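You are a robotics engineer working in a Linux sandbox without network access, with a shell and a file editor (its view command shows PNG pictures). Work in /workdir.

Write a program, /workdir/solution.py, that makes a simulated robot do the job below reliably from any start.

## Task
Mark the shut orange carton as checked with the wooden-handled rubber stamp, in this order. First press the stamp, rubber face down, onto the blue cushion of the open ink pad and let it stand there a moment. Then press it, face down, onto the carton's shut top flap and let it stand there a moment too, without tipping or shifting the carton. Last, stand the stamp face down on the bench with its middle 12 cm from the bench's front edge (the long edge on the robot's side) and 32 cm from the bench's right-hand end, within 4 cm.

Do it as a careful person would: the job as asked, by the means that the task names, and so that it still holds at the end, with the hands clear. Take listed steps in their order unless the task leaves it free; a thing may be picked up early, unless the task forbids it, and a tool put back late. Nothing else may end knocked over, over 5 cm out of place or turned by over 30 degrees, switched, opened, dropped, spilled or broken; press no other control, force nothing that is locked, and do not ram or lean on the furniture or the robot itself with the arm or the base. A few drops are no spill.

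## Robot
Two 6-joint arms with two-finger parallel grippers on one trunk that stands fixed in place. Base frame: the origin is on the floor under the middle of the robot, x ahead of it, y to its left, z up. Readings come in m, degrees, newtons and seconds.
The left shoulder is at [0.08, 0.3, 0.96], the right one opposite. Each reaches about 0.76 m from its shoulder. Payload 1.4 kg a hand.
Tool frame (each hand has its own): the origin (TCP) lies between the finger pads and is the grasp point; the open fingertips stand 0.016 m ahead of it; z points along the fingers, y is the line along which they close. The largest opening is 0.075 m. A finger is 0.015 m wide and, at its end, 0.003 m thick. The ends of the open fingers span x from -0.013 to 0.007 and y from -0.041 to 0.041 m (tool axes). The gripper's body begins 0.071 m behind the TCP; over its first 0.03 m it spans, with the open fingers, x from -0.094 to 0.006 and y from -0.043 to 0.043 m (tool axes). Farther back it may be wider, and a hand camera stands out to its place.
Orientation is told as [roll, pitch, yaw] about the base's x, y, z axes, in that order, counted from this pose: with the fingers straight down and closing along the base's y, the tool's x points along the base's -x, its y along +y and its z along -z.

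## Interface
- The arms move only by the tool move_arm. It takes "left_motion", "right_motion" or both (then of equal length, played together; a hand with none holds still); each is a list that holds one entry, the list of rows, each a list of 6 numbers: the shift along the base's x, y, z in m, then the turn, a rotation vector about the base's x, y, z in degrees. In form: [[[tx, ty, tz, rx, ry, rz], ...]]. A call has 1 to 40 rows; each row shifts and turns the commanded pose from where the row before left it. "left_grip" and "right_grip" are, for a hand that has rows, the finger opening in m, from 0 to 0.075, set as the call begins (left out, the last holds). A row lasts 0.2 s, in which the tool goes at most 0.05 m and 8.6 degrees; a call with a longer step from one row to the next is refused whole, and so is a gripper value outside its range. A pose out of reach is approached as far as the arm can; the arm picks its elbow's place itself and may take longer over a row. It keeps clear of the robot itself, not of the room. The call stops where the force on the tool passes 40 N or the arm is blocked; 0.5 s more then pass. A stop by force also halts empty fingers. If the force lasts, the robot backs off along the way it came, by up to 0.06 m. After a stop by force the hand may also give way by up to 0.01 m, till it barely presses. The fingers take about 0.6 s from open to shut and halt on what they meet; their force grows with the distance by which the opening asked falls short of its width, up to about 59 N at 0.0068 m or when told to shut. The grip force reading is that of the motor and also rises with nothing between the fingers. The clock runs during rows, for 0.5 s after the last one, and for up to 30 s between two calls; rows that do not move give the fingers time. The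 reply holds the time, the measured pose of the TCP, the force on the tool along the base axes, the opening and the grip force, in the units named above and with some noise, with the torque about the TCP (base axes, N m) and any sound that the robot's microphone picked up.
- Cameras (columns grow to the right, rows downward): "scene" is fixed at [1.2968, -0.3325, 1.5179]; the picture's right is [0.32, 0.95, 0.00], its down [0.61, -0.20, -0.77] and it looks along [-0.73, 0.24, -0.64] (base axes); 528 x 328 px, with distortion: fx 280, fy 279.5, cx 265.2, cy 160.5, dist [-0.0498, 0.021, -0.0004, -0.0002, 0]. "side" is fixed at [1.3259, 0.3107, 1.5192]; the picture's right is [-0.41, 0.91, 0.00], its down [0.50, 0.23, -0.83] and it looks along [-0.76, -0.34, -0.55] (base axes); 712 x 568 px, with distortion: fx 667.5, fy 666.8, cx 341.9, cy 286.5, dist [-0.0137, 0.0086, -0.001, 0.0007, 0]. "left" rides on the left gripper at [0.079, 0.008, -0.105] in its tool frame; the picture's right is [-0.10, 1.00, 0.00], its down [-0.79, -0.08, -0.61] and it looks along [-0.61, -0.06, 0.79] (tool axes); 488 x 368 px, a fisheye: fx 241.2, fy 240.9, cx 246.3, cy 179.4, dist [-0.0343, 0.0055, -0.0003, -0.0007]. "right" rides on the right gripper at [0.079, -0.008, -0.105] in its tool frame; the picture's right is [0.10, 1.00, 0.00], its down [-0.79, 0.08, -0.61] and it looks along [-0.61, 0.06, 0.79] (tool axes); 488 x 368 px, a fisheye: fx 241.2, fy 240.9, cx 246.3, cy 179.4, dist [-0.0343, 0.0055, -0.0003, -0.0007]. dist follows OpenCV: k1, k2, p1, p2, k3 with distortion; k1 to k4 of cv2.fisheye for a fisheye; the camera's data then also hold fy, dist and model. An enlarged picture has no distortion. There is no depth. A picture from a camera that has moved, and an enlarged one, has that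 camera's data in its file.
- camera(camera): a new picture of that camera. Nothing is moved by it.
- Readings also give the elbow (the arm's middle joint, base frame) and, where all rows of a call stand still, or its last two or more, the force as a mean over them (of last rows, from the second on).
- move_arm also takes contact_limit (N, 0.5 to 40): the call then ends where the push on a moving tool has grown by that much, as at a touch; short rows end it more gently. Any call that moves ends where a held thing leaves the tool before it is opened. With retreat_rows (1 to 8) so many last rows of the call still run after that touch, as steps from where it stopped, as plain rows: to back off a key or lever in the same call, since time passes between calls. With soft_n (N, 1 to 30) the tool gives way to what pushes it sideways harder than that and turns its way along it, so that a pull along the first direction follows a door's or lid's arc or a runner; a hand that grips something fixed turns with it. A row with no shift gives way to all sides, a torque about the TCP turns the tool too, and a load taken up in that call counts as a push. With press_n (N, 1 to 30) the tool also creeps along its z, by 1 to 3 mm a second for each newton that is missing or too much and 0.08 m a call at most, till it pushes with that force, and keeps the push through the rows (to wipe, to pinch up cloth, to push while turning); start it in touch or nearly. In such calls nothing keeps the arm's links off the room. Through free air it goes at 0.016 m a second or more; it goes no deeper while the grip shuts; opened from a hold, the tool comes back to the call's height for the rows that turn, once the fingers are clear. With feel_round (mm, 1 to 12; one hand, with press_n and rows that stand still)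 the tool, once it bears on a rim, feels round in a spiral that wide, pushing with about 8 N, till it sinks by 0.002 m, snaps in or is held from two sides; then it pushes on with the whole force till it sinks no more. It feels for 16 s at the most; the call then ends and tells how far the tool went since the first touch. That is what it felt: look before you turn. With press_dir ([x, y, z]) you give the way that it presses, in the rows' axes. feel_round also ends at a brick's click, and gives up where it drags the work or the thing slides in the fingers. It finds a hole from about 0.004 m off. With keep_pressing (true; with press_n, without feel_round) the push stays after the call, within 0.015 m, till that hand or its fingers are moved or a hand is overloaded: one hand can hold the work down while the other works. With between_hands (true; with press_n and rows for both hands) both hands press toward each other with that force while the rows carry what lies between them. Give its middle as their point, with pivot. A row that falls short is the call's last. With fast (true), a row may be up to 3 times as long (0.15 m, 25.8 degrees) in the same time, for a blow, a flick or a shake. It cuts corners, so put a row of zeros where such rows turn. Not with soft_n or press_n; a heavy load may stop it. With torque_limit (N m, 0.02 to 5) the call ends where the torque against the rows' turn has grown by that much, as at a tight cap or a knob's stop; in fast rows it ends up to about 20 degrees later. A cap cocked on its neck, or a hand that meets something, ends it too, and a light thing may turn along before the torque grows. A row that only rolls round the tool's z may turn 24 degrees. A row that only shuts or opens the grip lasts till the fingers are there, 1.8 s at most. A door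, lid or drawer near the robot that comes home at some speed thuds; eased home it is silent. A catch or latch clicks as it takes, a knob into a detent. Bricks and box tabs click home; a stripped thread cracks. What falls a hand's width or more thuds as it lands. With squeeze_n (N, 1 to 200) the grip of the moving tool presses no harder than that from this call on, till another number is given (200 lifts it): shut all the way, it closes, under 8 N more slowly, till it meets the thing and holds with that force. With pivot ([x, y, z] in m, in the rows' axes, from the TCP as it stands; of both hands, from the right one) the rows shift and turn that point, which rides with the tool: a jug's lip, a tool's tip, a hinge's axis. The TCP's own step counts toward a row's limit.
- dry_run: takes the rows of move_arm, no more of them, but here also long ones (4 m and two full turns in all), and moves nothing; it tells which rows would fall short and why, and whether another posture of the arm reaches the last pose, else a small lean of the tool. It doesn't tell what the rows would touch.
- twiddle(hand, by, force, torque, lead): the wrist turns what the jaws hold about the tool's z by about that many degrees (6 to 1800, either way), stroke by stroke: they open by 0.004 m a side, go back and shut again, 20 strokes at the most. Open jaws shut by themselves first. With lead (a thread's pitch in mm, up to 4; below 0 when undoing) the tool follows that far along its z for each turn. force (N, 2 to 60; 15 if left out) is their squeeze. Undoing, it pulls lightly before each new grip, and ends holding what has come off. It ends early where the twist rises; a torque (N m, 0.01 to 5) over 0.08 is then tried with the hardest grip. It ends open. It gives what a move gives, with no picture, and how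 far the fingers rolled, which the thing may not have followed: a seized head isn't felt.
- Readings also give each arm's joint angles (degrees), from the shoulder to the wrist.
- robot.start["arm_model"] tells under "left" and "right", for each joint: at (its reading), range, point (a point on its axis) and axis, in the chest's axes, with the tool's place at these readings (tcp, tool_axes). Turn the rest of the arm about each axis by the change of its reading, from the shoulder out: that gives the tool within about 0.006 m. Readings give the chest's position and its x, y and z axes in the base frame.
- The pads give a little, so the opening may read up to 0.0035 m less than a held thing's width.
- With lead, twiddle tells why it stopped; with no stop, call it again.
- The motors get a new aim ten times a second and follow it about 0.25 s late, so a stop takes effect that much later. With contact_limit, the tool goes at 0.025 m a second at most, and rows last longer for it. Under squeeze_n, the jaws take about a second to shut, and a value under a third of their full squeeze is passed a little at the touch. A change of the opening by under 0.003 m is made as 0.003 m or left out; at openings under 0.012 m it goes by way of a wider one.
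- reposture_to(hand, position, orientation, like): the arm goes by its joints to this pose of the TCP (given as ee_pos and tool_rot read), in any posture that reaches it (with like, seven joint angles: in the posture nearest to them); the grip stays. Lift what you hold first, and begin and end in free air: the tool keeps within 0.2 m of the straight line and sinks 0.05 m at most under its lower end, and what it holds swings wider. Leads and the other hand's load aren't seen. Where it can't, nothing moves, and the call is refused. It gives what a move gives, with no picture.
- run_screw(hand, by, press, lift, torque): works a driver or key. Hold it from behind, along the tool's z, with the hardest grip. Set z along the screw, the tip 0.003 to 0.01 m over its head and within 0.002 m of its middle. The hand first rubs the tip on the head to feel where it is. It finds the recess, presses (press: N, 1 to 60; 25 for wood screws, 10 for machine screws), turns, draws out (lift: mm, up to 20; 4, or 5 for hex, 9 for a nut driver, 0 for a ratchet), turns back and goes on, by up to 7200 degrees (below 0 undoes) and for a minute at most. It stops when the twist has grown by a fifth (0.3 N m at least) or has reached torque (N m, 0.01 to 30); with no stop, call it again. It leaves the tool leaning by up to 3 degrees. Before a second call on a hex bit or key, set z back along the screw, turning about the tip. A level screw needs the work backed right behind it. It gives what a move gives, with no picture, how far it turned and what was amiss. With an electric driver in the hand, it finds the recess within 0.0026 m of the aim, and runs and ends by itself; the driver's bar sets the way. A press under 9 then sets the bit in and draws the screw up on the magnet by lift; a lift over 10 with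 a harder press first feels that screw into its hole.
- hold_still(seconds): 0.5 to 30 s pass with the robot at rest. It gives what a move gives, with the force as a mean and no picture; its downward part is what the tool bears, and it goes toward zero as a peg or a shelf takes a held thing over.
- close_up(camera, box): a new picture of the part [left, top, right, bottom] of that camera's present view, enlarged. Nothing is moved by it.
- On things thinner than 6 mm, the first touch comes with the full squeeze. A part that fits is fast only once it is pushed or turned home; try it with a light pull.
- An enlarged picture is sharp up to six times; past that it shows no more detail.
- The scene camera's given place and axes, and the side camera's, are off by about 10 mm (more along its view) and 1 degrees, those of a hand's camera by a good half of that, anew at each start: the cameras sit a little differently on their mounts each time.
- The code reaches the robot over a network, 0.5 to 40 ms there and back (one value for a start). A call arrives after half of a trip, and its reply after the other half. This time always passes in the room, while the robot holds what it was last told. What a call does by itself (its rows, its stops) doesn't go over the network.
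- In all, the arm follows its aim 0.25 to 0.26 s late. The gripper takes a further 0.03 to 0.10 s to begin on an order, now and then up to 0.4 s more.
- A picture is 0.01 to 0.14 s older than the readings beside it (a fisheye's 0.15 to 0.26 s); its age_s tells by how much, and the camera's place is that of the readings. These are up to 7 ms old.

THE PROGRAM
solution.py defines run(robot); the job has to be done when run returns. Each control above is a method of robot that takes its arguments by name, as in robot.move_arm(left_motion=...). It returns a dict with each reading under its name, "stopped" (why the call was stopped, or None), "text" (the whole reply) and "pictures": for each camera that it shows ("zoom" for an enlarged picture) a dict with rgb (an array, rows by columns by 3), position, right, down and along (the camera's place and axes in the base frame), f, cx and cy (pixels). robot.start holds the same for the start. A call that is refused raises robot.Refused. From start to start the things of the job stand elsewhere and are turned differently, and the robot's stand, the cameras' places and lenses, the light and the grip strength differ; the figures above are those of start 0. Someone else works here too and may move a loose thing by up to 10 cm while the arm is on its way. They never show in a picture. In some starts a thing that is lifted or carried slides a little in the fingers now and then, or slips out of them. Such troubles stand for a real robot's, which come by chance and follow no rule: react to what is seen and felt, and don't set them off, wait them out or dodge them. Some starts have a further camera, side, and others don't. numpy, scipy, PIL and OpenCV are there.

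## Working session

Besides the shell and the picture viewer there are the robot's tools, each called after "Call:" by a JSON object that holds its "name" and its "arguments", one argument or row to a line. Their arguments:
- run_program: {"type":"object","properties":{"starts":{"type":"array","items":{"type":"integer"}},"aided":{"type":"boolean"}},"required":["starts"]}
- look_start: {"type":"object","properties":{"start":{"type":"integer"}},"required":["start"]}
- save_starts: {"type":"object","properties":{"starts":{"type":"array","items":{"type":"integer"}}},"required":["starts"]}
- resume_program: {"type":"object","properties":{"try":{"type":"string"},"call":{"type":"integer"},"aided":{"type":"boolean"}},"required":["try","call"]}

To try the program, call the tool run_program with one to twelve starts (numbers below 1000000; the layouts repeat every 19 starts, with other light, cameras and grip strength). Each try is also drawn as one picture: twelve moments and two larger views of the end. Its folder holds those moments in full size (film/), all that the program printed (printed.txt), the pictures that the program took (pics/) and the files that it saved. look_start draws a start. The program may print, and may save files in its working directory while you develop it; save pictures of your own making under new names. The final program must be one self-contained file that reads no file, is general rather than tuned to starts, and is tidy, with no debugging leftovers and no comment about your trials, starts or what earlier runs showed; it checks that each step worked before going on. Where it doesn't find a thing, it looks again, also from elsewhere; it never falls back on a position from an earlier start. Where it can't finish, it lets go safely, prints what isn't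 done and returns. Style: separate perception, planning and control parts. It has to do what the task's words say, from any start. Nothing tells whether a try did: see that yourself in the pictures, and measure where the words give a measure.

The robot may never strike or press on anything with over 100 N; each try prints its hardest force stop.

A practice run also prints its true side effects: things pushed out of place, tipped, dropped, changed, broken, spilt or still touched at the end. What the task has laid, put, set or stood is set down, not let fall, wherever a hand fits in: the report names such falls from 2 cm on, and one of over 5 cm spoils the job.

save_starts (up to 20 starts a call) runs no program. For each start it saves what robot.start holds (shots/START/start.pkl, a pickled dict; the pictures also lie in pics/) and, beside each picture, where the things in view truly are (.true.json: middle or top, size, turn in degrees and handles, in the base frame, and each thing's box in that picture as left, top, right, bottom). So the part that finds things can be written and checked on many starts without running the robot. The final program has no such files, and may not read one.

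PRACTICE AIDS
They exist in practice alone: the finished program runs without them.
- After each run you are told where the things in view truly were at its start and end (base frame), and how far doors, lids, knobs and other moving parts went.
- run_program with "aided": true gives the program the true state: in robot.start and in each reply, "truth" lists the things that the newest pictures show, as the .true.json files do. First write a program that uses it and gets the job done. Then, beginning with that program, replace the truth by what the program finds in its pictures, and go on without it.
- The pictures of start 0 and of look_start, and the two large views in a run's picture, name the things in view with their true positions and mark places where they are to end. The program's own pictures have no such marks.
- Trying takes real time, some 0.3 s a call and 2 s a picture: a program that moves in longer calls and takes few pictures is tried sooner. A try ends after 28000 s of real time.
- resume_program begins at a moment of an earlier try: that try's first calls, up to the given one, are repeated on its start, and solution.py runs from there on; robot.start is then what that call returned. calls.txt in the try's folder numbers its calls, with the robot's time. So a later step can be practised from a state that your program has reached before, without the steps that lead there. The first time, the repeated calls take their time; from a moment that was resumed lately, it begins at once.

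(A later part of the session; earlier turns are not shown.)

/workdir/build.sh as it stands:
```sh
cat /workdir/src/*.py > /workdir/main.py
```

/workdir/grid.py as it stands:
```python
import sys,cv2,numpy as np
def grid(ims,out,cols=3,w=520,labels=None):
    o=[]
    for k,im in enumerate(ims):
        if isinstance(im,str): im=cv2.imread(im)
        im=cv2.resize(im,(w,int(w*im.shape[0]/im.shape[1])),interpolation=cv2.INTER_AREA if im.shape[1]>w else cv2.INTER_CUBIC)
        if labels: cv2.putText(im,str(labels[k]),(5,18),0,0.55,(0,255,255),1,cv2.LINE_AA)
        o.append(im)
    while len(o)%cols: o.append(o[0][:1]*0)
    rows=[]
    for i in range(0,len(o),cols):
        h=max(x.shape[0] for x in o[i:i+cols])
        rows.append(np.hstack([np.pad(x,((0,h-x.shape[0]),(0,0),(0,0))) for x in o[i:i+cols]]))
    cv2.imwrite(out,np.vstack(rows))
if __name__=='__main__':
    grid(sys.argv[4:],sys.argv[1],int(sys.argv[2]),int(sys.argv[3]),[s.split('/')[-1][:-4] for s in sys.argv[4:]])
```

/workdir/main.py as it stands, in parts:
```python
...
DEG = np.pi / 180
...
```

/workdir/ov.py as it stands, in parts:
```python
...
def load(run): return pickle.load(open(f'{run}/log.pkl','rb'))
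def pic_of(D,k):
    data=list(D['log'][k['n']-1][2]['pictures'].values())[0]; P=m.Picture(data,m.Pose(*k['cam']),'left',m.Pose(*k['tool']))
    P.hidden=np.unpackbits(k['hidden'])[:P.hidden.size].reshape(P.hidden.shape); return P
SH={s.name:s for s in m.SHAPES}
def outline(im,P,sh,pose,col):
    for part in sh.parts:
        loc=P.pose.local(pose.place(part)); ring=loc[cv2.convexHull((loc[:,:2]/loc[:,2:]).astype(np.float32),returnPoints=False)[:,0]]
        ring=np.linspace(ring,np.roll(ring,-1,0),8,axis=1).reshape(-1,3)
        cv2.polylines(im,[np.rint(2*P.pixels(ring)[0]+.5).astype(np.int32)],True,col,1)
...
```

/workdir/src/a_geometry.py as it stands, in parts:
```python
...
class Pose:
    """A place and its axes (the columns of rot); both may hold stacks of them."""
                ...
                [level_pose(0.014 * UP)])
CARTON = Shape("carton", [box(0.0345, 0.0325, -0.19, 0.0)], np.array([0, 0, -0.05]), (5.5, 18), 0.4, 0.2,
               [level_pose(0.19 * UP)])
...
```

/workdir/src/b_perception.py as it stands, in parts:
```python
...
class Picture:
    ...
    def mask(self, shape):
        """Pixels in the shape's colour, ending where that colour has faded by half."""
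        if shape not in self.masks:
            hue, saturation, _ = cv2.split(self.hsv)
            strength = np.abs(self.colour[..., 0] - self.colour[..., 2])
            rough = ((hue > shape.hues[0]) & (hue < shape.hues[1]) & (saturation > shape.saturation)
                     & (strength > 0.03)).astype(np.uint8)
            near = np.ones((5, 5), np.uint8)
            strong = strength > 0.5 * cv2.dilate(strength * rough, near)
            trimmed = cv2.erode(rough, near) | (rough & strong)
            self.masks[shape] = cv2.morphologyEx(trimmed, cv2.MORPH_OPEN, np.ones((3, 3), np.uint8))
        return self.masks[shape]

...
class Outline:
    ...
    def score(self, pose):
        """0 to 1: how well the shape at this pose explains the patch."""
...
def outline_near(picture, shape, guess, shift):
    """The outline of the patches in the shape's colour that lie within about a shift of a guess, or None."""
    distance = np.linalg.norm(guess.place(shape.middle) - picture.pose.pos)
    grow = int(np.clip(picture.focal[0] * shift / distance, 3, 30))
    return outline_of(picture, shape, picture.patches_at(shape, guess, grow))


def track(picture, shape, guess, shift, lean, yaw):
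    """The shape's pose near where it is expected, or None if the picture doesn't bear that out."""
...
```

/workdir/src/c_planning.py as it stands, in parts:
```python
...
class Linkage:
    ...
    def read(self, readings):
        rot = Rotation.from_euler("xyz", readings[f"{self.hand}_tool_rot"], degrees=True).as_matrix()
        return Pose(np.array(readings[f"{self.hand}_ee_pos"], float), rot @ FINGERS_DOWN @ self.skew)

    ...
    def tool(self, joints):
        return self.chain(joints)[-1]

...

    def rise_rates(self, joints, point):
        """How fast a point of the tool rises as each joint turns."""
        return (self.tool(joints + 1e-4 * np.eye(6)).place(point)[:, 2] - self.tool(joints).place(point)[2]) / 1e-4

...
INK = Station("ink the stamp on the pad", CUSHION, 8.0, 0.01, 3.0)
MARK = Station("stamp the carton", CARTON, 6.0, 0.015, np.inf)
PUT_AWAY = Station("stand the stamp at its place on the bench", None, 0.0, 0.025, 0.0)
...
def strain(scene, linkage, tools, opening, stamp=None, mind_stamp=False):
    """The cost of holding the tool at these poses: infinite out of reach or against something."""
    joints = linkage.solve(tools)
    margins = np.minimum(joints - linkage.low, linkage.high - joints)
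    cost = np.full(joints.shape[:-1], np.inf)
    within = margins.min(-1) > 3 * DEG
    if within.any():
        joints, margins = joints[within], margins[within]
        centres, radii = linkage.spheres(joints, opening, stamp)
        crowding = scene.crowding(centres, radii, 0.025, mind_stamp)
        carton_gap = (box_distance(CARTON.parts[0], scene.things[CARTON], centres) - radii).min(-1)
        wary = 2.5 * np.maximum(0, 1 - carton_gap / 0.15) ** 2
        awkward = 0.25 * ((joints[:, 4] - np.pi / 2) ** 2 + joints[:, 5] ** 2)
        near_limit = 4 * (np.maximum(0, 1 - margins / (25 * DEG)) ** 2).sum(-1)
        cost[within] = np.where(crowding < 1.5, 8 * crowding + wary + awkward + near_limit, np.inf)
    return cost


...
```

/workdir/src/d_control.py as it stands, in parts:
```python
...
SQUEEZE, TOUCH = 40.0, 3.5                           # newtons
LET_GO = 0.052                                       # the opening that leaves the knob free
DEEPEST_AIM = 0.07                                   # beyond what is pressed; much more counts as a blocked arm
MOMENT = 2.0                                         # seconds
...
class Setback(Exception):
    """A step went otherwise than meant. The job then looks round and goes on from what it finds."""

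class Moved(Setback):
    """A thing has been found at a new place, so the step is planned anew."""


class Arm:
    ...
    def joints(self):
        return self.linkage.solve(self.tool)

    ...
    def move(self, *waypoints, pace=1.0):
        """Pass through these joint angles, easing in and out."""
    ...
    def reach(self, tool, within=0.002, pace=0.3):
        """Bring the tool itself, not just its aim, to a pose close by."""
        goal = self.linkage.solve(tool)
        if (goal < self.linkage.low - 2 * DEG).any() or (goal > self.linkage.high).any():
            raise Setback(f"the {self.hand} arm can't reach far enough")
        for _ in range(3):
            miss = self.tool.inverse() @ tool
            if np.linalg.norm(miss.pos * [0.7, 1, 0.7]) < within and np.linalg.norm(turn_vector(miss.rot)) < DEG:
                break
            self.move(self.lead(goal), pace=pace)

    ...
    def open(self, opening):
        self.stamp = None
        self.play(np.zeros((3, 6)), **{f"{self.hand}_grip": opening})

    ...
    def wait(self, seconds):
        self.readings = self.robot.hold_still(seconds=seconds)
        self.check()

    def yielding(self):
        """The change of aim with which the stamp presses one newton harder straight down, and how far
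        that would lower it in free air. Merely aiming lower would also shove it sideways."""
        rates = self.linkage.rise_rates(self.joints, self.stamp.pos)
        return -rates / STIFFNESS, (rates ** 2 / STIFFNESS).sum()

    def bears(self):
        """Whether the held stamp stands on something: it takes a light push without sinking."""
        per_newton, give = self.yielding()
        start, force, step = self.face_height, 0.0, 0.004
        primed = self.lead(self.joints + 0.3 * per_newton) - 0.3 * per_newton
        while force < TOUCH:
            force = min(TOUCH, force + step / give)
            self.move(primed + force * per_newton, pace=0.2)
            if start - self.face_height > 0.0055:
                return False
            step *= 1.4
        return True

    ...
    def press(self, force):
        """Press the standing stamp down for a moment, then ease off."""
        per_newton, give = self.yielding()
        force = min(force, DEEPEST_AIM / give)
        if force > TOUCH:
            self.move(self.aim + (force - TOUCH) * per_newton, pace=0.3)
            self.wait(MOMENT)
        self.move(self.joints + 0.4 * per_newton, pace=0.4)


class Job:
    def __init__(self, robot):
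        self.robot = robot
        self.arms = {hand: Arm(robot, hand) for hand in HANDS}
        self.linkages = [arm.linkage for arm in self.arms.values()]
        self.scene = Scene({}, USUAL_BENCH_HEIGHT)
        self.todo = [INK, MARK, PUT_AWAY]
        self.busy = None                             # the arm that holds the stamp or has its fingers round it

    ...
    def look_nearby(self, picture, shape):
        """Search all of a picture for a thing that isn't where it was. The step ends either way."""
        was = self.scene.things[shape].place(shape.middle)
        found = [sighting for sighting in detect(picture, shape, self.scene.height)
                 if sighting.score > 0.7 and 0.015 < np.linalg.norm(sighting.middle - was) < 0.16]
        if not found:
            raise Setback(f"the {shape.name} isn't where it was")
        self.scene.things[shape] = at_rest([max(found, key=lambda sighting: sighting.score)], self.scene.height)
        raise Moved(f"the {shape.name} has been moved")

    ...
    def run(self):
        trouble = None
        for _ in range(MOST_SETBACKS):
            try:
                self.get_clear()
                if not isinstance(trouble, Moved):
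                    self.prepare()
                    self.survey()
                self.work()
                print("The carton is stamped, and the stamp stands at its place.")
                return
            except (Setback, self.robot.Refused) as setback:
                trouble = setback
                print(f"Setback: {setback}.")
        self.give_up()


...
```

View /workdir/v/a.png

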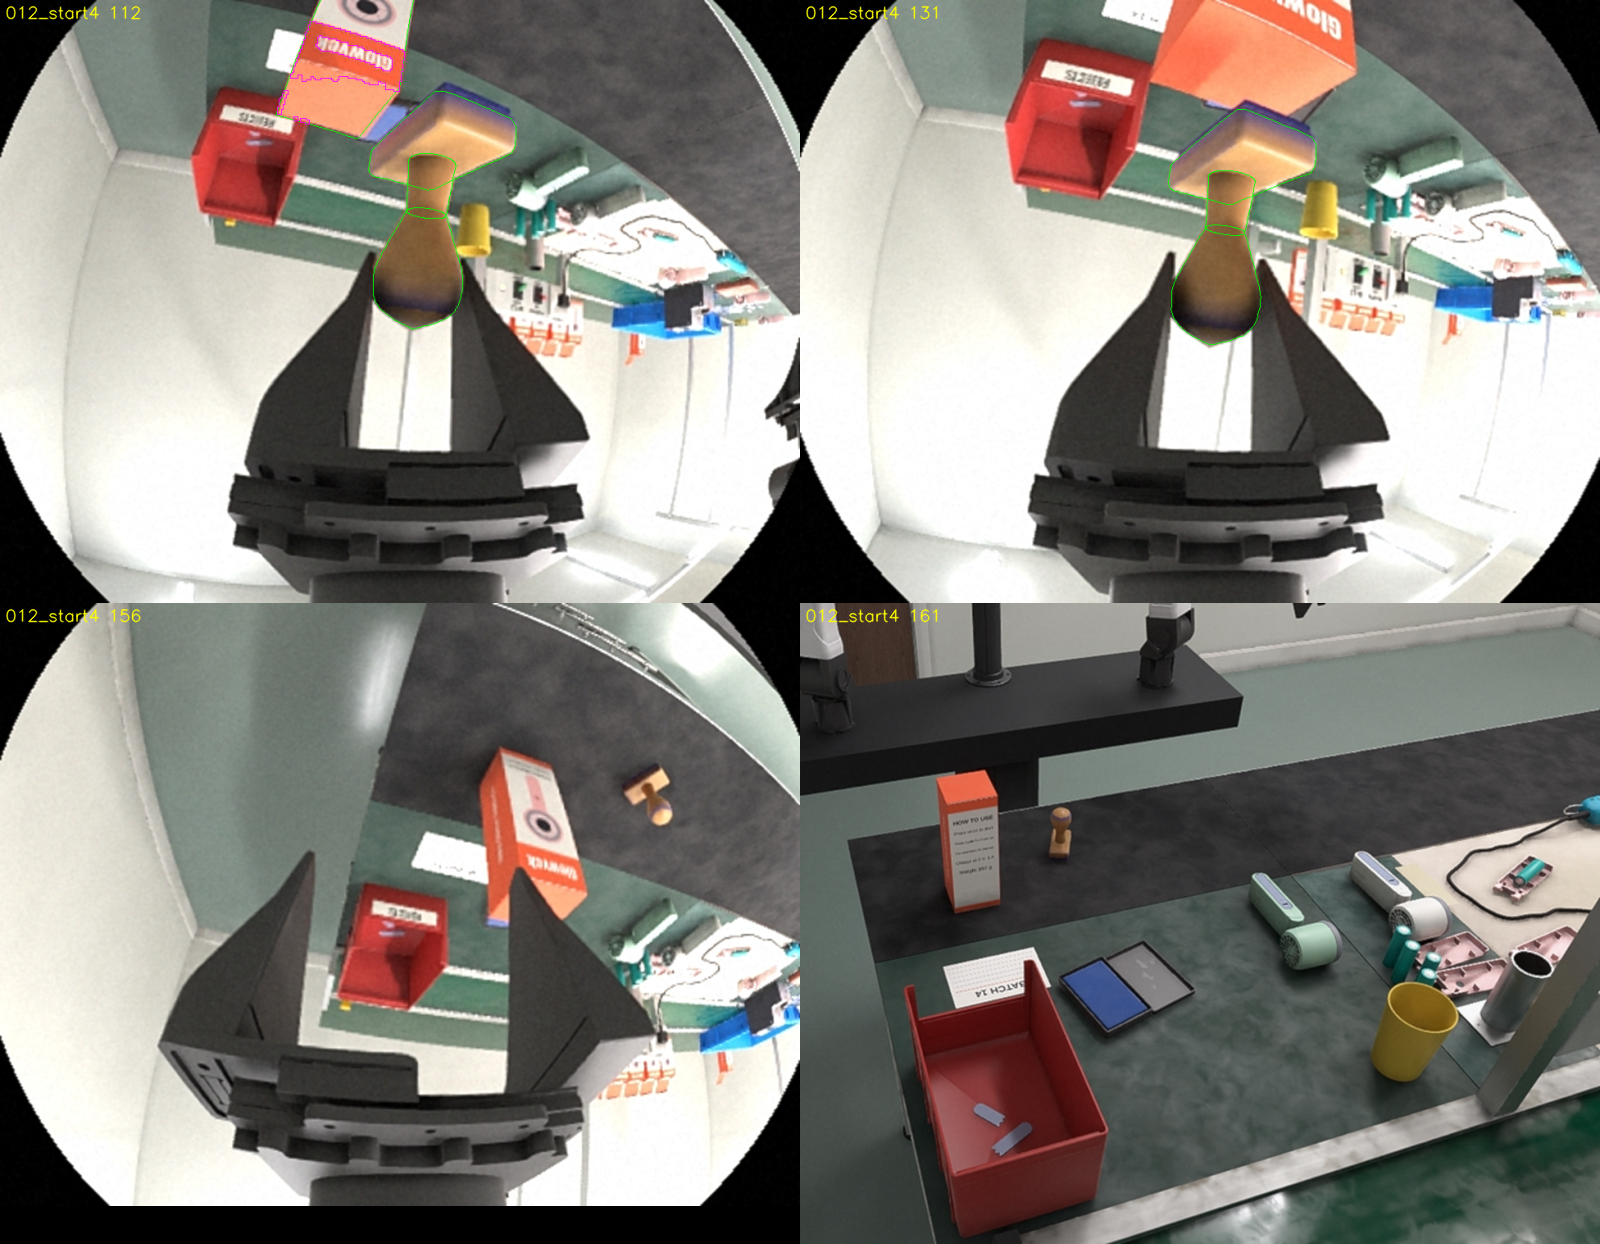

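```bash
cd /workdir; python - <<'E'
s=open('src/b_perception.py').read()
s=s.replace('''            rough = ((hue > shape.hues[0]) & (hue < shape.hues[1]) & (saturation > shape.saturation)
                     & (strength > 0.03)).astype(np.uint8)
''','''            glare = self.rgb[..., 0] > 245                 # there, orange and wood look yellower and paler
            rough = ((hue > shape.hues[0]) & (hue < shape.hues[1] + 14 * glare)
                     & (saturation > shape.saturation - 0.08 * glare) & (strength > 0.03)).astype(np.uint8)
''')
open('src/b_perception.py','w').write(s)

s=open('src/c_planning.py').read()
s=s.replace('''    def rise_rates(self''','''    def margins(self, joints):
        """How far each joint is from its limits; for the elbow, each millimetre of reach left counts as 1.3 degrees."""
        margins = np.minimum(joints - self.low, self.high - joints)
        reach_left = (self.upper + self.fore) * (1 - np.cos((joints[..., 2] - self.straight) / 2))
        margins[..., 2] = np.minimum(margins[..., 2], 1300 * DEG * (reach_left - 0.004))
        return margins

    def rise_rates(self''')
s=s.replace("    margins = np.minimum(joints - linkage.low, linkage.high - joints)\n","    margins = linkage.margins(joints)\n")
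open('src/c_planning.py','w').write(s)

s=open('src/d_control.py').read()
s=s.replace('''class Moved(Setback):
    """A thing has been found at a new place, so the step is planned anew."""''','''class Replan(Setback):
    """A step can't go on as planned, but where the things are is still known."""''').replace('raise Moved(','raise Replan(').replace('isinstance(trouble, Moved)','isinstance(trouble, Replan)')
s=s.replace('''raise Setback(f"the {self.hand} arm can't reach far enough")''','''raise Replan(f"the {self.hand} arm can't reach far enough")''')
old=s[s.index('        per_newton, give = self.yielding()\n        force = min(force, DEEPEST'):s.index('class Job:')]
new='''        per_newton, give = self.yielding()
        depth = self.tool.pos[2] - self.linkage.tool(self.aim).pos[2]
        more = min(force - TOUCH, (DEEPEST_AIM - depth) / give)
        if force:
            self.move(self.aim + max(more, 0) * per_newton, pace=0.3)
            self.wait(MOMENT)
        self.move(self.joints + 0.4 * per_newton, pace=0.4)


'''
s=s.replace(old,new).replace("DEEPEST_AIM = 0.07                                   # beyond what is pressed; much more counts as a blocked arm","DEEPEST_AIM = 0.068                                  # below the tool; much more counts as a blocked arm")
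s=s.replace("if force > TOUCH:","if force:")
open('src/d_control.py','w').write(s)
s=open('src/c_planning.py').read()
s=s.replace('CARTON, 6.0, 0.015','CARTON, 8.0, 0.015')
open('src/c_planning.py','w').write(s)
E
sh build.sh; python tplan.py 2>&1 | cut -c1-260; python tcush.py runs/012_start4 | grep carton
cat > solution.py <<'E'
import sys; sys.path.insert(0,'/workdir')
from devrun import run
E
```

```text
[ 0. -0. -0.] 0.18865736935058663 [20. 30. 80. 20. 60. 30.]
0 [40. 20.] [61.  3.]
   pick left tilt 50 yroll 0 q [ 33.  17. 134.   6. 135.  58.] 2.8
        ink the s [61.  3.] [ 18.  61.  54.  29.  52. -41.] 2.2
        stamp the [ 45. -11.] [ 40.  37.  59.  40.  63. -26.] 1.6
        stand the [38.  5.] [ 33.  17. 139. -25.  76. -12.] 0.4
   time 7.0
1 [54. 22.] [65.  2.]
   pick left tilt 60 yroll 0 q [ -2.  34. 118. -22.  51. -28.] 2.7
        ink the s [65.  2.] [ 27.  55.  76. -11.  99.   5.] 2.2
        stamp the [ 50. -16.] [46. 41. 60. 18. 89. -0.] 1.6
        stand the [43.  0.] [ 34.  29. 130. -39.  75.  -9.] 0.5
   time 6.2
2 [45. 19.] [67.  4.]
   pick right tilt 60 yroll 0 q [-61.  60.  67.   5.  48. -31.] 3.5
        ink the s [67.  4.] [-32.  68.  51.   2.  76.  -8.] 3.0
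        stamp the [ 50. -21.] [-21.   2. 113.  10.  60. -19.] 2.2
        stand the [43. -5.] [-47.  29. 128. -24.  48. -32.] 1.0
   time 7.1
3 [59. 19.] [51.  1.]
   pick left tilt 50 yroll 0 q [ 19.  41.  96.  -0. 119.  28.] 3.1
        ink the s [51.  1.] [ 23.  47.  79.  25.  47. -51.] 2.8
        stamp the [ 45. -11.] [ 41.  34.  64.  36.  68. -20.] 1.5
        stand the [38.  5.] [ 34.  17. 140. -25.  77. -11.] 0.4
   time 6.3
4 [33. 18.] [70. -5.]
   pick right tilt 55 yroll 0 q [-65.  40. 105. -18.  74. -12.] 4.9
        ink the s [70. -5.] [-21.  67.  48.   9.  93.   2.] 4.6
        stamp the [ 45. -16.] [-22.  -7. 119.  13.  83.  -5.] 2.2
        stand the [38.  0.] [-57.  30. 118.  -1.  43. -48.] 1.1
   time 7.3
5 [54.  6.] [72. -4.]
   pick left tilt 70 yroll 23 q [ 38.  44. 115. -44. 125. -10.] 9.6
        ink the s [72. -4.] [ 27.  78.  40.  -8.  82. -28.] 6.9
        stamp the [ 50. -16.] [ 54.  40.  70.   2. 117. -14.] 4.7
        stand the [43.  0.] [ 39.  35. 139. -63.  85. -27.] 2.6
   time 5.6
6 [56. 19.] [76. 11.]
   pick left tilt 65 yroll 23 q [ 11.  35. 128. -47.  77. -31.] 5.2
        ink the s [76. 11.] [ 16.  74.  44.  -3.  87. -26.] 4.3
        stamp the [ 55. -11.] [ 38.  38.  70.   8.  75. -32.] 3.1
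        stand the [48.  5.] [ 30.  33. 133. -50.  82. -29.] 1.0
   time 5.6
7 [48. 22.] [62.  1.]
   pick left tilt 60 yroll 0 q [ 23.  25. 135. -32. 126.  25.] 2.7
        ink the s [62.  1.] [ 18.  62.  60.  10.  48. -32.] 2.2
        stamp the [ 50. -16.] [44. 41. 60. 19. 82. -5.] 1.6
        stand the [43.  0.] [ 34.  30. 130. -38.  73. -10.] 0.5
   time 6.4
8 [42.  2.] [58. 12.]
   pick left tilt 60 yroll 0 q [ 44.  27. 135. -40. 111.  13.] 2.4
        ink the s [58. 12.] [ 10.  40. 104. -17.  57. -22.] 2.0
        stamp the [ 45. -21.] [53. 43. 57. 20. 93.  2.] 1.6
        stand the [38. -5.] [ 43.  29. 131. -39.  75.  -9.] 0.4
   time 6.6
9 [47. 22.] [64.  3.]
   pick right tilt 55 yroll 0 q [-58.  67.  51.  14.  60. -24.] 4.1
        ink the s [64.  3.] [-29.  62.  59.   4.  92.   1.] 3.8
        stamp the [ 55. -16.] [-24.  19.  89.  23.  61. -23.] 2.2
        stand the [48.  0.] [-46.  40. 101.  -1.  48. -38.] 0.9
   time 4.3
10 [49. 19.] [55. -2.]
   pick left tilt 50 yroll 0 q [ 15.  22. 132. -24.  94.   4.] 2.8
        ink the s [55. -2.] [ 24.  62.  51.  42.  45. -57.] 2.5
        stamp the [ 45. -16.] [52. 41. 53. 36. 98.  7.] 1.6
        stand the [38.  0.] [ 39.  22. 132. -23.  77. -11.] 0.4
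   time 5.5
11 [52. -1.] [71. -6.]
   pick right tilt 60 yroll 0 q [-45.  60.  63.  41.  31. -71.] 4.9
        ink the s [71. -6.] [-23.  67.  52.   2.  75.  -9.] 3.9
        stamp the [ 55. -21.] [ -4.  11. 103.   9. 113.  14.] 2.1
        stand the [48. -5.] [-43.  35. 115. -18.  47. -32.] 0.9
   time 6.3
12 [52. 20.] [64. -4.]
   pick right tilt 60 yroll 0 q [-54.  70.  48.   8.  57. -22.] 5.0
        ink the s [64. -4.] [-35.  68.  46.  24.  42. -40.] 4.6
        stamp the [ 55. -16.] [ -7.  16.  96.  14. 122.  21.] 2.3
        stand the [48.  0.] [-47.  40. 107. -13.  47. -32.] 1.0
   time 4.5
13 [52. 20.] [67.  7.]
   pick left tilt 60 yroll 0 q [  2.  30. 128. -32.  58. -21.] 2.4
        ink the s [67.  7.] [ 22.  56.  75. -11.  94.   2.] 2.0
        stamp the [ 50. -16.] [ 50.  43.  57.  21. 105.   9.] 1.6
        stand the [43.  0.] [ 34.  29. 130. -39.  75.  -9.] 0.5
   time 4.4
14 [46.  8.] [66.  1.]
   pick left tilt 60 yroll 0 q [ 16.  32. 121. -19.  46. -34.] 2.9
        ink the s [66.  1.] [ 28.  61.  65.  -6. 100.   6.] 2.3
        stamp the [ 50. -16.] [46. 41. 60. 18. 89. -0.] 1.6
        stand the [43.  0.] [ 34.  29. 130. -39.  75.  -9.] 0.5
   time 4.5
15 [50. 26.] [54.  2.]
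   pick left tilt 60 yroll 0 q [  2.  24. 141. -44.  78.  -7.] 2.5
        ink the s [54.  2.] [ 27.  39. 108. -26.  77.  -8.] 2.2
        stamp the [ 50. -16.] [ 42.  43.  57.  22.  73. -10.] 1.6
        stand the [43.  0.] [ 34.  29. 130. -39.  75.  -9.] 0.5
   time 3.2
16 [51. 18.] [52.  9.]
   pick left tilt 50 yroll 0 q [  5.  33. 110.   3.  51. -43.] 2.3
        ink the s [52.  9.] [ 27.  30. 115. -14.  97.   6.] 1.8
        stamp the [ 45. -16.] [51. 41. 53. 36. 96.  5.] 1.6
        stand the [38.  0.] [ 39.  22. 131. -22.  75. -13.] 0.4
   time 4.3
17 [61. 19.] [59.  4.]
   pick left tilt 50 yroll 0 q [  6.  44.  92.  -3.  68. -20.] 2.1
        ink the s [59.  4.] [28. 46. 86. -2. 99.  8.] 1.8
        stamp the [ 45. -16.] [49. 41. 54. 35. 89. -1.] 1.5
        stand the [38.  0.] [ 39.  22. 132. -23.  77. -11.] 0.4
   time 4.1
18 [60. 18.] [63. -3.]
   pick left tilt 50 yroll 0 q [  4.  46.  86.  10.  54. -38.] 2.5
        ink the s [63. -3.] [28. 62. 56. 13. 81. -8.] 2.1
        stamp the [ 45. -16.] [51. 41. 53. 36. 94.  4.] 1.5
        stand the [38.  0.] [ 40.  22. 132. -23.  78. -10.] 0.4
   time 6.0
012_start4 112 carton  | [-18.7  -4.5   9. ] top [-16.4  -4.1   8.9] | [-15.6  -4.1   6.5] top [-13.2  -3.7   6.4] | [-12.5  -3.7   4. ] top [-10.1  -3.3   3.9]
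012_start4 115 carton  | [-3.9  1.1  2.2] top [-2.6 -2.1  2.1] | [-2.   2.   0.8] top [-0.7 -1.2  0.8] | [-0.1  2.9 -0.6] top [ 1.3 -0.3 -0.6]
```

```bash
cd /workdir; cat > tre.py <<'E'
"""re-track a logged look with the present code: tre.py run:n,n"""
import sys,numpy as np,cv2,main as m
from ov import *
L=[];lab=[]
for a in sys.argv[1:]:
    run,ns=a.split(':'); D=load('runs/'+run)
    for n in map(int,ns.split(',')):
        for k in D['marks']:
            if k['n']!=n or k['shape']=='stamp': continue
            P=pic_of(D,k); sh=SH[k['shape']]; g=m.Pose(*k['guess']); r=m.track(P,sh,g,*k['args'])
            im=cv2.resize(P.rgb[:,:,::-1],None,fx=2,fy=2,interpolation=cv2.INTER_CUBIC)
            e=cv2.resize(P.mask(sh),None,fx=2,fy=2,interpolation=0); e=(e-cv2.erode(e,np.ones((3,3),np.uint8)))>0; im[e]=(255,0,255)
            outline(im,P,sh,r or g,(0,255,0) if r else (0,0,255))
            o=m.outline_near(P,sh,r or g,0); print(n,r and 1000*(r.pos-g.pos),o.score(r or g))
            L.append(im[:400,150:830]); lab.append(f'{run} {n}')
grid(L,'v/a.png',2,900,lab)
E
python tre.py 012_start4:112,115
```

```text
112 [-12.47879816  -2.15220891   5.57989003] 0.7837837837837838
115 [6.93149953 0.45416509 1.59559569] 0.9067796610169492
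```

View /workdir/v/a.png

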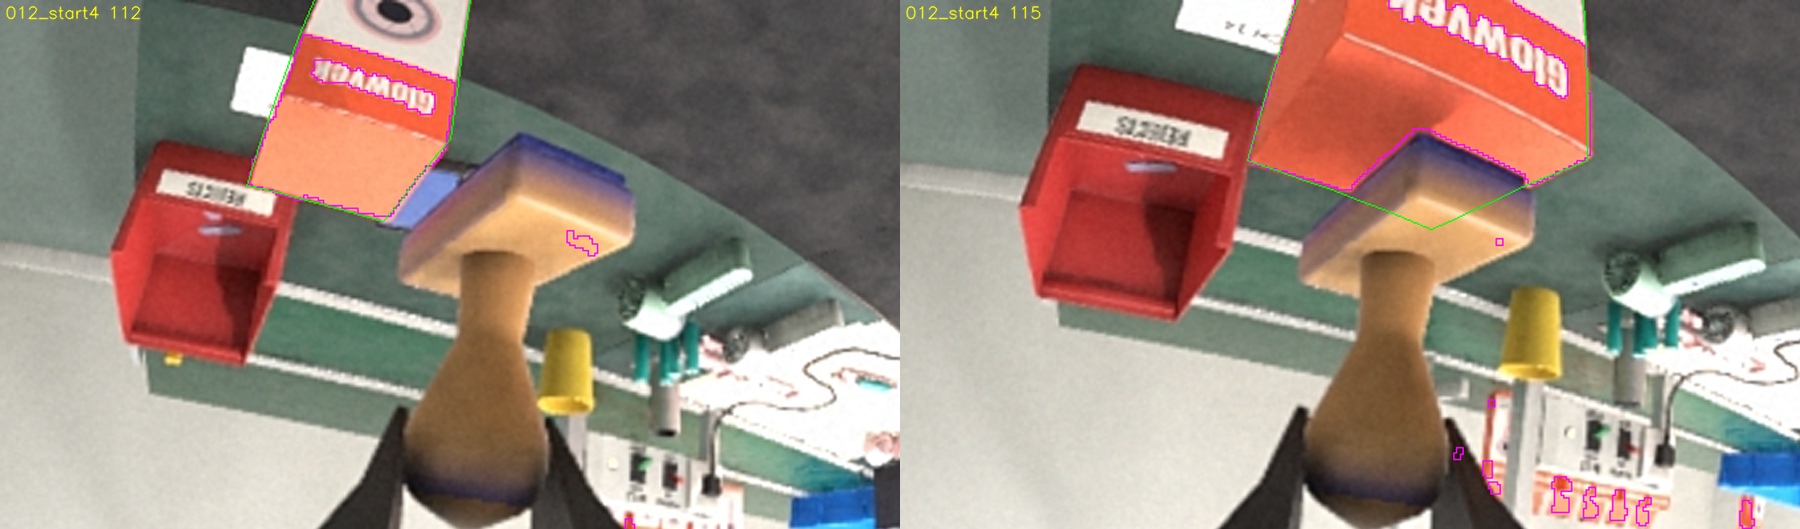

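```bash
cd /workdir; sed -i 's/box(0.0345, 0.0325, -0.19, 0.0)/box(0.0335, 0.0335, -0.19, 0.0)/' src/a_geometry.py; sh build.sh; python -c "import main"
```

```text
(no output)
```

Call:
{"name": "run_program", "arguments": {
  "starts": [24,25,30,31,22,28],
  "aided": true
}}

```text
start 24: the program ran to its end; ended at 212 s after 124 calls; force stops 0; side effects: none; picture: runs/013_start24/film.png
truly, at the start (base frame, m): rubber stamp middle [0.535, 0.061, 0.799], turned 110.0 degrees; ink pad top [0.719, -0.038, 0.774], turned 73.0 degrees; carton flap middle [0.497, -0.16, 0.95], turned to -0.0 degrees (shut 0.0, open 150.0); packing bench top [0.66, 0.0, 0.76], turned -90.0 degrees; fan carton middle [0.5, -0.16, 0.855], turned -90.0 degrees; trim strip middle [0.665, 0.24, 0.801], turned 0.0 degrees; trim strip middle [0.665, 0.415, 0.801], turned 0.0 degrees; finished hand fan middle [0.676, 0.24, 0.783], turned 0.0 degrees; fan button middle [0.692, 0.252, 0.784], slid to -0.0 (shut 0.0, open 0.001); finished hand fan middle [0.676, 0.415, 0.783], turned 0.0 degrees; batch card middle [0.67, -0.17, 0.76], turned -90.0 degrees; fan head middle [0.764, 0.24, 0.788], turned to 0.0 degrees (shut 0.0, open 80.0); fan impeller middle [0.765, 0.233, 0.788], turned to 0.0 degrees (shut 0.0, open 360.0); fan impeller middle [0.765, 0.408, 0.788], turned to 0.0 degrees (shut 0.0, open 360.0); fan head middle [0.764, 0.415, 0.788], turned to 0.0 degrees (shut 0.0, open 80.0); battery cell middle [0.805, 0.345, 0.792], turned -90.0 degrees
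truly, at the end (base frame, m): rubber stamp middle [0.426, 0.006, 0.799], turned 64.0 degrees; ink pad top [0.719, -0.038, 0.774], turned 73.0 degrees; carton flap middle [0.497, -0.16, 0.95], turned to -0.0 degrees (shut 0.0, open 150.0); packing bench top [0.66, 0.0, 0.76], turned -90.0 degrees; fan carton middle [0.5, -0.16, 0.855], turned -90.0 degrees
truly, parts that move: carton flap turns from 0 (shut) to 150 (open) degrees: -0 at the start, -0 to -0 on the way, -0 at the end; fan button slides from 0 (shut) to 1 (open) mm: -0 at the start, -0 to -0 on the way, -0 at the end; fan head turns from 0 (shut) to 80 (open) degrees: 0 at the start, 0 to 0 on the way, 0 at the end; fan impeller turns from 0 (shut) to 360 (open) degrees: 0 at the start, 0 to 0 on the way, 0 at the end; fan impeller turns from 0 (shut) to 360 (open) degrees: 0 at the start, 0 to 0 on the way, 0 at the end; fan head turns from 0 (shut) to 80 (open) degrees: 0 at the start, 0 to 0 on the way, 0 at the end; fan impeller turns from 0 (shut) to 360 (open) degrees: 0 at the start, 0 to 0 on the way, 0 at the end; fan head turns from 0 (shut) to 80 (open) degrees: 0 at the start, 0 to 0 on the way, 0 at the end
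[124] The carton is stamped, and the stamp stands at its place.
[124] END t 212.1 cpu 32.1

start 25: the program ran to its end; ended at 210 s after 120 calls; force stops 0; side effects: none; picture: runs/013_start25/film.png
truly, at the start (base frame, m): rubber stamp middle [0.555, 0.186, 0.799], turned 39.0 degrees; ink pad top [0.76, 0.111, 0.774], turned 46.0 degrees; carton flap middle [0.547, -0.11, 0.95], turned to -0.0 degrees (shut 0.0, open 150.0); packing bench top [0.71, 0.05, 0.76], turned -90.0 degrees; fan carton middle [0.55, -0.11, 0.855], turned -90.0 degrees; trim strip middle [0.715, 0.29, 0.801], turned 0.0 degrees; finished hand fan middle [0.726, 0.29, 0.783], turned 0.0 degrees; trim strip middle [0.715, 0.465, 0.801], turned 0.0 degrees; finished hand fan middle [0.726, 0.465, 0.783], turned 0.0 degrees; batch card middle [0.72, -0.12, 0.76], turned -90.0 degrees; ink pad middle [0.734, 0.136, 0.768], turned 46.0 degrees; fan head middle [0.814, 0.29, 0.788], turned to 0.0 degrees (shut 0.0, open 80.0)
truly, at the end (base frame, m): rubber stamp middle [0.482, 0.058, 0.799], turned 17.0 degrees; ink pad top [0.76, 0.111, 0.774], turned 46.0 degrees; carton flap middle [0.547, -0.11, 0.95], turned to -0.0 degrees (shut 0.0, open 150.0); packing bench top [0.71, 0.05, 0.76], turned -90.0 degrees
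truly, parts that move: carton flap turns from 0 (shut) to 150 (open) degrees: -0 at the start, -0 to -0 on the way, -0 at the end; fan head turns from 0 (shut) to 80 (open) degrees: 0 at the start, 0 to 0 on the way, 0 at the end; fan head turns from 0 (shut) to 80 (open) degrees: 0 at the start, 0 to 0 on the way, 0 at the end; fan impeller turns from 0 (shut) to 360 (open) degrees: 0 at the start, 0 to 0 on the way, 0 at the end; fan head turns from 0 (shut) to 80 (open) degrees: 0 at the start, 0 to 0 on the way, 0 at the end; top pedestal drawer slides from 0 (shut) to 455 (open) mm: 0 at the start, 0 to 0 on the way, 0 at the end
[120] The carton is stamped, and the stamp stands at its place.
[120] END t 210.3 cpu 40.6

start 30: the program ran to its end; ended at 193 s after 110 calls; force stops 0; side effects: none; picture: runs/013_start30/film.png
truly, at the start (base frame, m): rubber stamp middle [0.523, -0.013, 0.799], turned -71.0 degrees; ink pad top [0.71, -0.063, 0.774], turned -26.0 degrees; carton flap middle [0.547, -0.21, 0.95], turned to -0.0 degrees (shut 0.0, open 150.0); packing bench top [0.71, -0.05, 0.76], turned -90.0 degrees; fan carton middle [0.55, -0.21, 0.855], turned -90.0 degrees; trim strip middle [0.715, 0.365, 0.801], turned 0.0 degrees; trim strip middle [0.715, 0.19, 0.801], turned 0.0 degrees; finished hand fan middle [0.726, 0.365, 0.783], turned 0.0 degrees; batch card middle [0.72, -0.22, 0.76], turned -90.0 degrees; finished hand fan middle [0.726, 0.19, 0.783], turned 0.0 degrees; ink pad middle [0.726, -0.03, 0.768], turned -26.0 degrees; fan impeller middle [0.815, 0.358, 0.788], turned to 0.0 degrees (shut 0.0, open 360.0); fan head middle [0.814, 0.365, 0.788], turned to 0.0 degrees (shut 0.0, open 80.0); fan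 head middle [0.814, 0.19, 0.788], turned to 0.0 degrees (shut 0.0, open 80.0)
truly, at the end (base frame, m): rubber stamp middle [0.483, -0.053, 0.799], turned -46.0 degrees; ink pad top [0.71, -0.063, 0.774], turned -26.0 degrees; carton flap middle [0.548, -0.21, 0.95], turned to -0.0 degrees (shut 0.0, open 150.0); packing bench top [0.71, -0.05, 0.76], turned -90.0 degrees; fan carton middle [0.55, -0.21, 0.855], turned -90.0 degrees
truly, parts that move: carton flap turns from 0 (shut) to 150 (open) degrees: -0 at the start, -0 to -0 on the way, -0 at the end; fan impeller turns from 0 (shut) to 360 (open) degrees: 0 at the start, 0 to 0 on the way, 0 at the end; fan head turns from 0 (shut) to 80 (open) degrees: 0 at the start, 0 to 0 on the way, 0 at the end; fan head turns from 0 (shut) to 80 (open) degrees: 0 at the start, 0 to 0 on the way, 0 at the end; fan head turns from 0 (shut) to 80 (open) degrees: 0 at the start, 0 to 0 on the way, 0 at the end; top pedestal drawer slides from 0 (shut) to 455 (open) mm: 0 at the start, 0 to 0 on the way, 0 at the end
[110] The carton is stamped, and the stamp stands at its place.
[110] END t 193.2 cpu 31.0

start 31: the program ran to its end; ended at 192 s after 110 calls; force stops 0; side effects: none; picture: runs/013_start31/film.png
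truly, at the start (base frame, m): rubber stamp middle [0.515, 0.198, 0.799], turned -45.0 degrees; ink pad top [0.638, -0.035, 0.774], turned -86.0 degrees; carton flap middle [0.547, -0.16, 0.95], turned to -0.0 degrees (shut 0.0, open 150.0); packing bench top [0.71, 0.0, 0.76], turned -90.0 degrees; fan carton middle [0.55, -0.16, 0.855], turned -90.0 degrees; trim strip middle [0.715, 0.24, 0.801], turned 0.0 degrees; trim strip middle [0.715, 0.415, 0.801], turned 0.0 degrees; finished hand fan middle [0.726, 0.24, 0.783], turned 0.0 degrees; finished hand fan middle [0.726, 0.415, 0.783], turned 0.0 degrees; batch card middle [0.72, -0.17, 0.76], turned -90.0 degrees; ink pad middle [0.674, -0.033, 0.768], turned -86.0 degrees; fan head middle [0.814, 0.24, 0.788], turned to 0.0 degrees (shut 0.0, open 80.0); fan impeller middle [0.815, 0.233, 0.788], turned to 0.0 degrees (shut 0.0, open 360.0); fan impeller middle [0.815, 0.408, 0.788], turned to 0.0 degrees (shut 0.0, open 360.0); fan head middle [0.814, 0.415, 0.788], turned to 0.0 degrees (shut 0.0, open 80.0)
truly, at the end (base frame, m): rubber stamp middle [0.483, -0.005, 0.799], turned -71.0 degrees; ink pad top [0.638, -0.035, 0.774], turned -86.0 degrees; carton flap middle [0.546, -0.16, 0.95], turned to -0.0 degrees (shut 0.0, open 150.0); packing bench top [0.71, 0.0, 0.76], turned -90.0 degrees
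truly, parts that move: carton flap turns from 0 (shut) to 150 (open) degrees: -0 at the start, -0 to -0 on the way, -0 at the end; fan head turns from 0 (shut) to 80 (open) degrees: 0 at the start, 0 to 0 on the way, 0 at the end; fan impeller turns from 0 (shut) to 360 (open) degrees: 0 at the start, 0 to 0 on the way, 0 at the end; fan impeller turns from 0 (shut) to 360 (open) degrees: 0 at the start, 0 to 0 on the way, 0 at the end; fan head turns from 0 (shut) to 80 (open) degrees: 0 at the start, 0 to 0 on the way, 0 at the end; fan head turns from 0 (shut) to 80 (open) degrees: 0 at the start, 0 to 0 on the way, 0 at the end; fan impeller turns from 0 (shut) to 360 (open) degrees: 0 at the start, 0 to 0 on the way, 0 at the end; top pedestal drawer slides from 0 (shut) to 455 (open) mm: 0 at the start, 0 to 0 on the way, 0 at the end
[110] The carton is stamped, and the stamp stands at its place.
[110] END t 192.4 cpu 31.2

start 22: the program ran to its end; ended at 184 s after 107 calls; force stops 0; side effects: none; picture: runs/013_start22/film.png
truly, at the start (base frame, m): rubber stamp middle [0.587, 0.186, 0.799], turned -79.0 degrees; ink pad top [0.511, 0.006, 0.774], turned -7.0 degrees; carton flap middle [0.447, -0.11, 0.95], turned to -0.0 degrees (shut 0.0, open 150.0); packing bench top [0.61, 0.05, 0.76], turned -90.0 degrees; fan carton middle [0.45, -0.11, 0.855], turned -90.0 degrees; trim strip middle [0.615, 0.29, 0.801], turned 0.0 degrees; finished hand fan middle [0.626, 0.29, 0.783], turned 0.0 degrees; trim strip middle [0.615, 0.465, 0.801], turned 0.0 degrees; finished hand fan middle [0.626, 0.465, 0.783], turned 0.0 degrees; batch card middle [0.62, -0.12, 0.76], turned -90.0 degrees; ink pad middle [0.516, 0.042,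 0.768], turned -7.0 degrees; fan head middle [0.714, 0.29, 0.788], turned to 0.0 degrees (shut 0.0, open 80.0); fan head middle [0.714, 0.465, 0.788], turned to 0.0 degrees (shut 0.0, open 80.0); battery cell middle [0.755, 0.395, 0.792], turned -90.0 degrees; battery cell middle [0.782, 0.388, 0.792], turned -90.0 degrees; handle shell middle [0.765, 0.475, 0.766], turned -86.0 degrees
truly, at the end (base frame, m): rubber stamp middle [0.386, 0.058, 0.799], turned -146.0 degrees; ink pad top [0.511, 0.006, 0.774], turned -7.0 degrees; carton flap middle [0.447, -0.11, 0.95], turned to -0.0 degrees (shut 0.0, open 150.0); packing bench top [0.61, 0.05, 0.76], turned -90.0 degrees; fan carton middle [0.45, -0.11, 0.855], turned -90.0 degrees; trim strip middle [0.615, 0.465, 0.801], turned 0.0 degrees
truly, parts that move: carton flap turns from 0 (shut) to 150 (open) degrees: -0 at the start, -0 to -0 on the way, -0 at the end; fan head turns from 0 (shut) to 80 (open) degrees: 0 at the start, 0 to 0 on the way, 0 at the end; fan head turns from 0 (shut) to 80 (open) degrees: 0 at the start, 0 to 0 on the way, 0 at the end; fan head turns from 0 (shut) to 80 (open) degrees: 0 at the start, 0 to 0 on the way, 0 at the end; fan impeller turns from 0 (shut) to 360 (open) degrees: 0 at the start, 0 to 0 on the way, 0 at the end
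[107] The carton is stamped, and the stamp stands at its place.
[107] END t 183.7 cpu 28.7

start 28: the program ran to its end; ended at 239 s after 139 calls; force stops 0; side effects: none; picture: runs/013_start28/film.png
truly, at the start (base frame, m): rubber stamp middle [0.466, 0.218, 0.799], turned 43.0 degrees; ink pad top [0.642, 0.034, 0.774], turned -121.0 degrees; carton flap middle [0.547, -0.16, 0.95], turned to -0.0 degrees (shut 0.0, open 150.0); packing bench top [0.71, 0.0, 0.76], turned -90.0 degrees; fan carton middle [0.55, -0.16, 0.855], turned -90.0 degrees; trim strip middle [0.715, 0.24, 0.801], turned 0.0 degrees; trim strip middle [0.715, 0.415, 0.801], turned 0.0 degrees; finished hand fan middle [0.726, 0.24, 0.783], turned 0.0 degrees; finished hand fan middle [0.726, 0.415, 0.783], turned 0.0 degrees; batch card middle [0.72, -0.17, 0.76], turned -90.0 degrees; ink pad middle [0.673, 0.015, 0.768], turned -121.0 degrees; fan head middle [0.814, 0.24, 0.788], turned to 0.0 degrees (shut 0.0, open 80.0); fan impeller middle [0.815, 0.233, 0.788], turned to 0.0 degrees (shut 0.0, open 360.0); fan impeller middle [0.815, 0.408, 0.788], turned to 0.0 degrees (shut 0.0, open 360.0); fan head middle [0.814, 0.415, 0.788], turned to 0.0 degrees (shut 0.0, open 80.0)
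truly, at the end (base frame, m): rubber stamp middle [0.48, 0.007, 0.799], turned 33.0 degrees; ink pad top [0.642, 0.034, 0.774], turned -121.0 degrees; carton flap middle [0.548, -0.16, 0.95], turned to -0.0 degrees (shut 0.0, open 150.0); packing bench top [0.71, 0.0, 0.76], turned -90.0 degrees
truly, parts that move: carton flap turns from 0 (shut) to 150 (open) degrees: -0 at the start, -0 to -0 on the way, -0 at the end; fan head turns from 0 (shut) to 80 (open) degrees: 0 at the start, 0 to 0 on the way, 0 at the end; fan impeller turns from 0 (shut) to 360 (open) degrees: 0 at the start, 0 to 0 on the way, 0 at the end; fan impeller turns from 0 (shut) to 360 (open) degrees: 0 at the start, 0 to 0 on the way, 0 at the end; fan head turns from 0 (shut) to 80 (open) degrees: 0 at the start, 0 to 0 on the way, 0 at the end; fan head turns from 0 (shut) to 80 (open) degrees: 0 at the start, 0 to 0 on the way, 0 at the end; fan impeller turns from 0 (shut) to 360 (open) degrees: 0 at the start, 0 to 0 on the way, 0 at the end; top pedestal drawer slides from 0 (shut) to 455 (open) mm: 0 at the start, 0 to 0 on the way, 0 at the end
[37] Setback: the right arm can't reach far enough.
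[139] The carton is stamped, and the stamp stands at its place.
[139] END t 239.0 cpu 31.2
```

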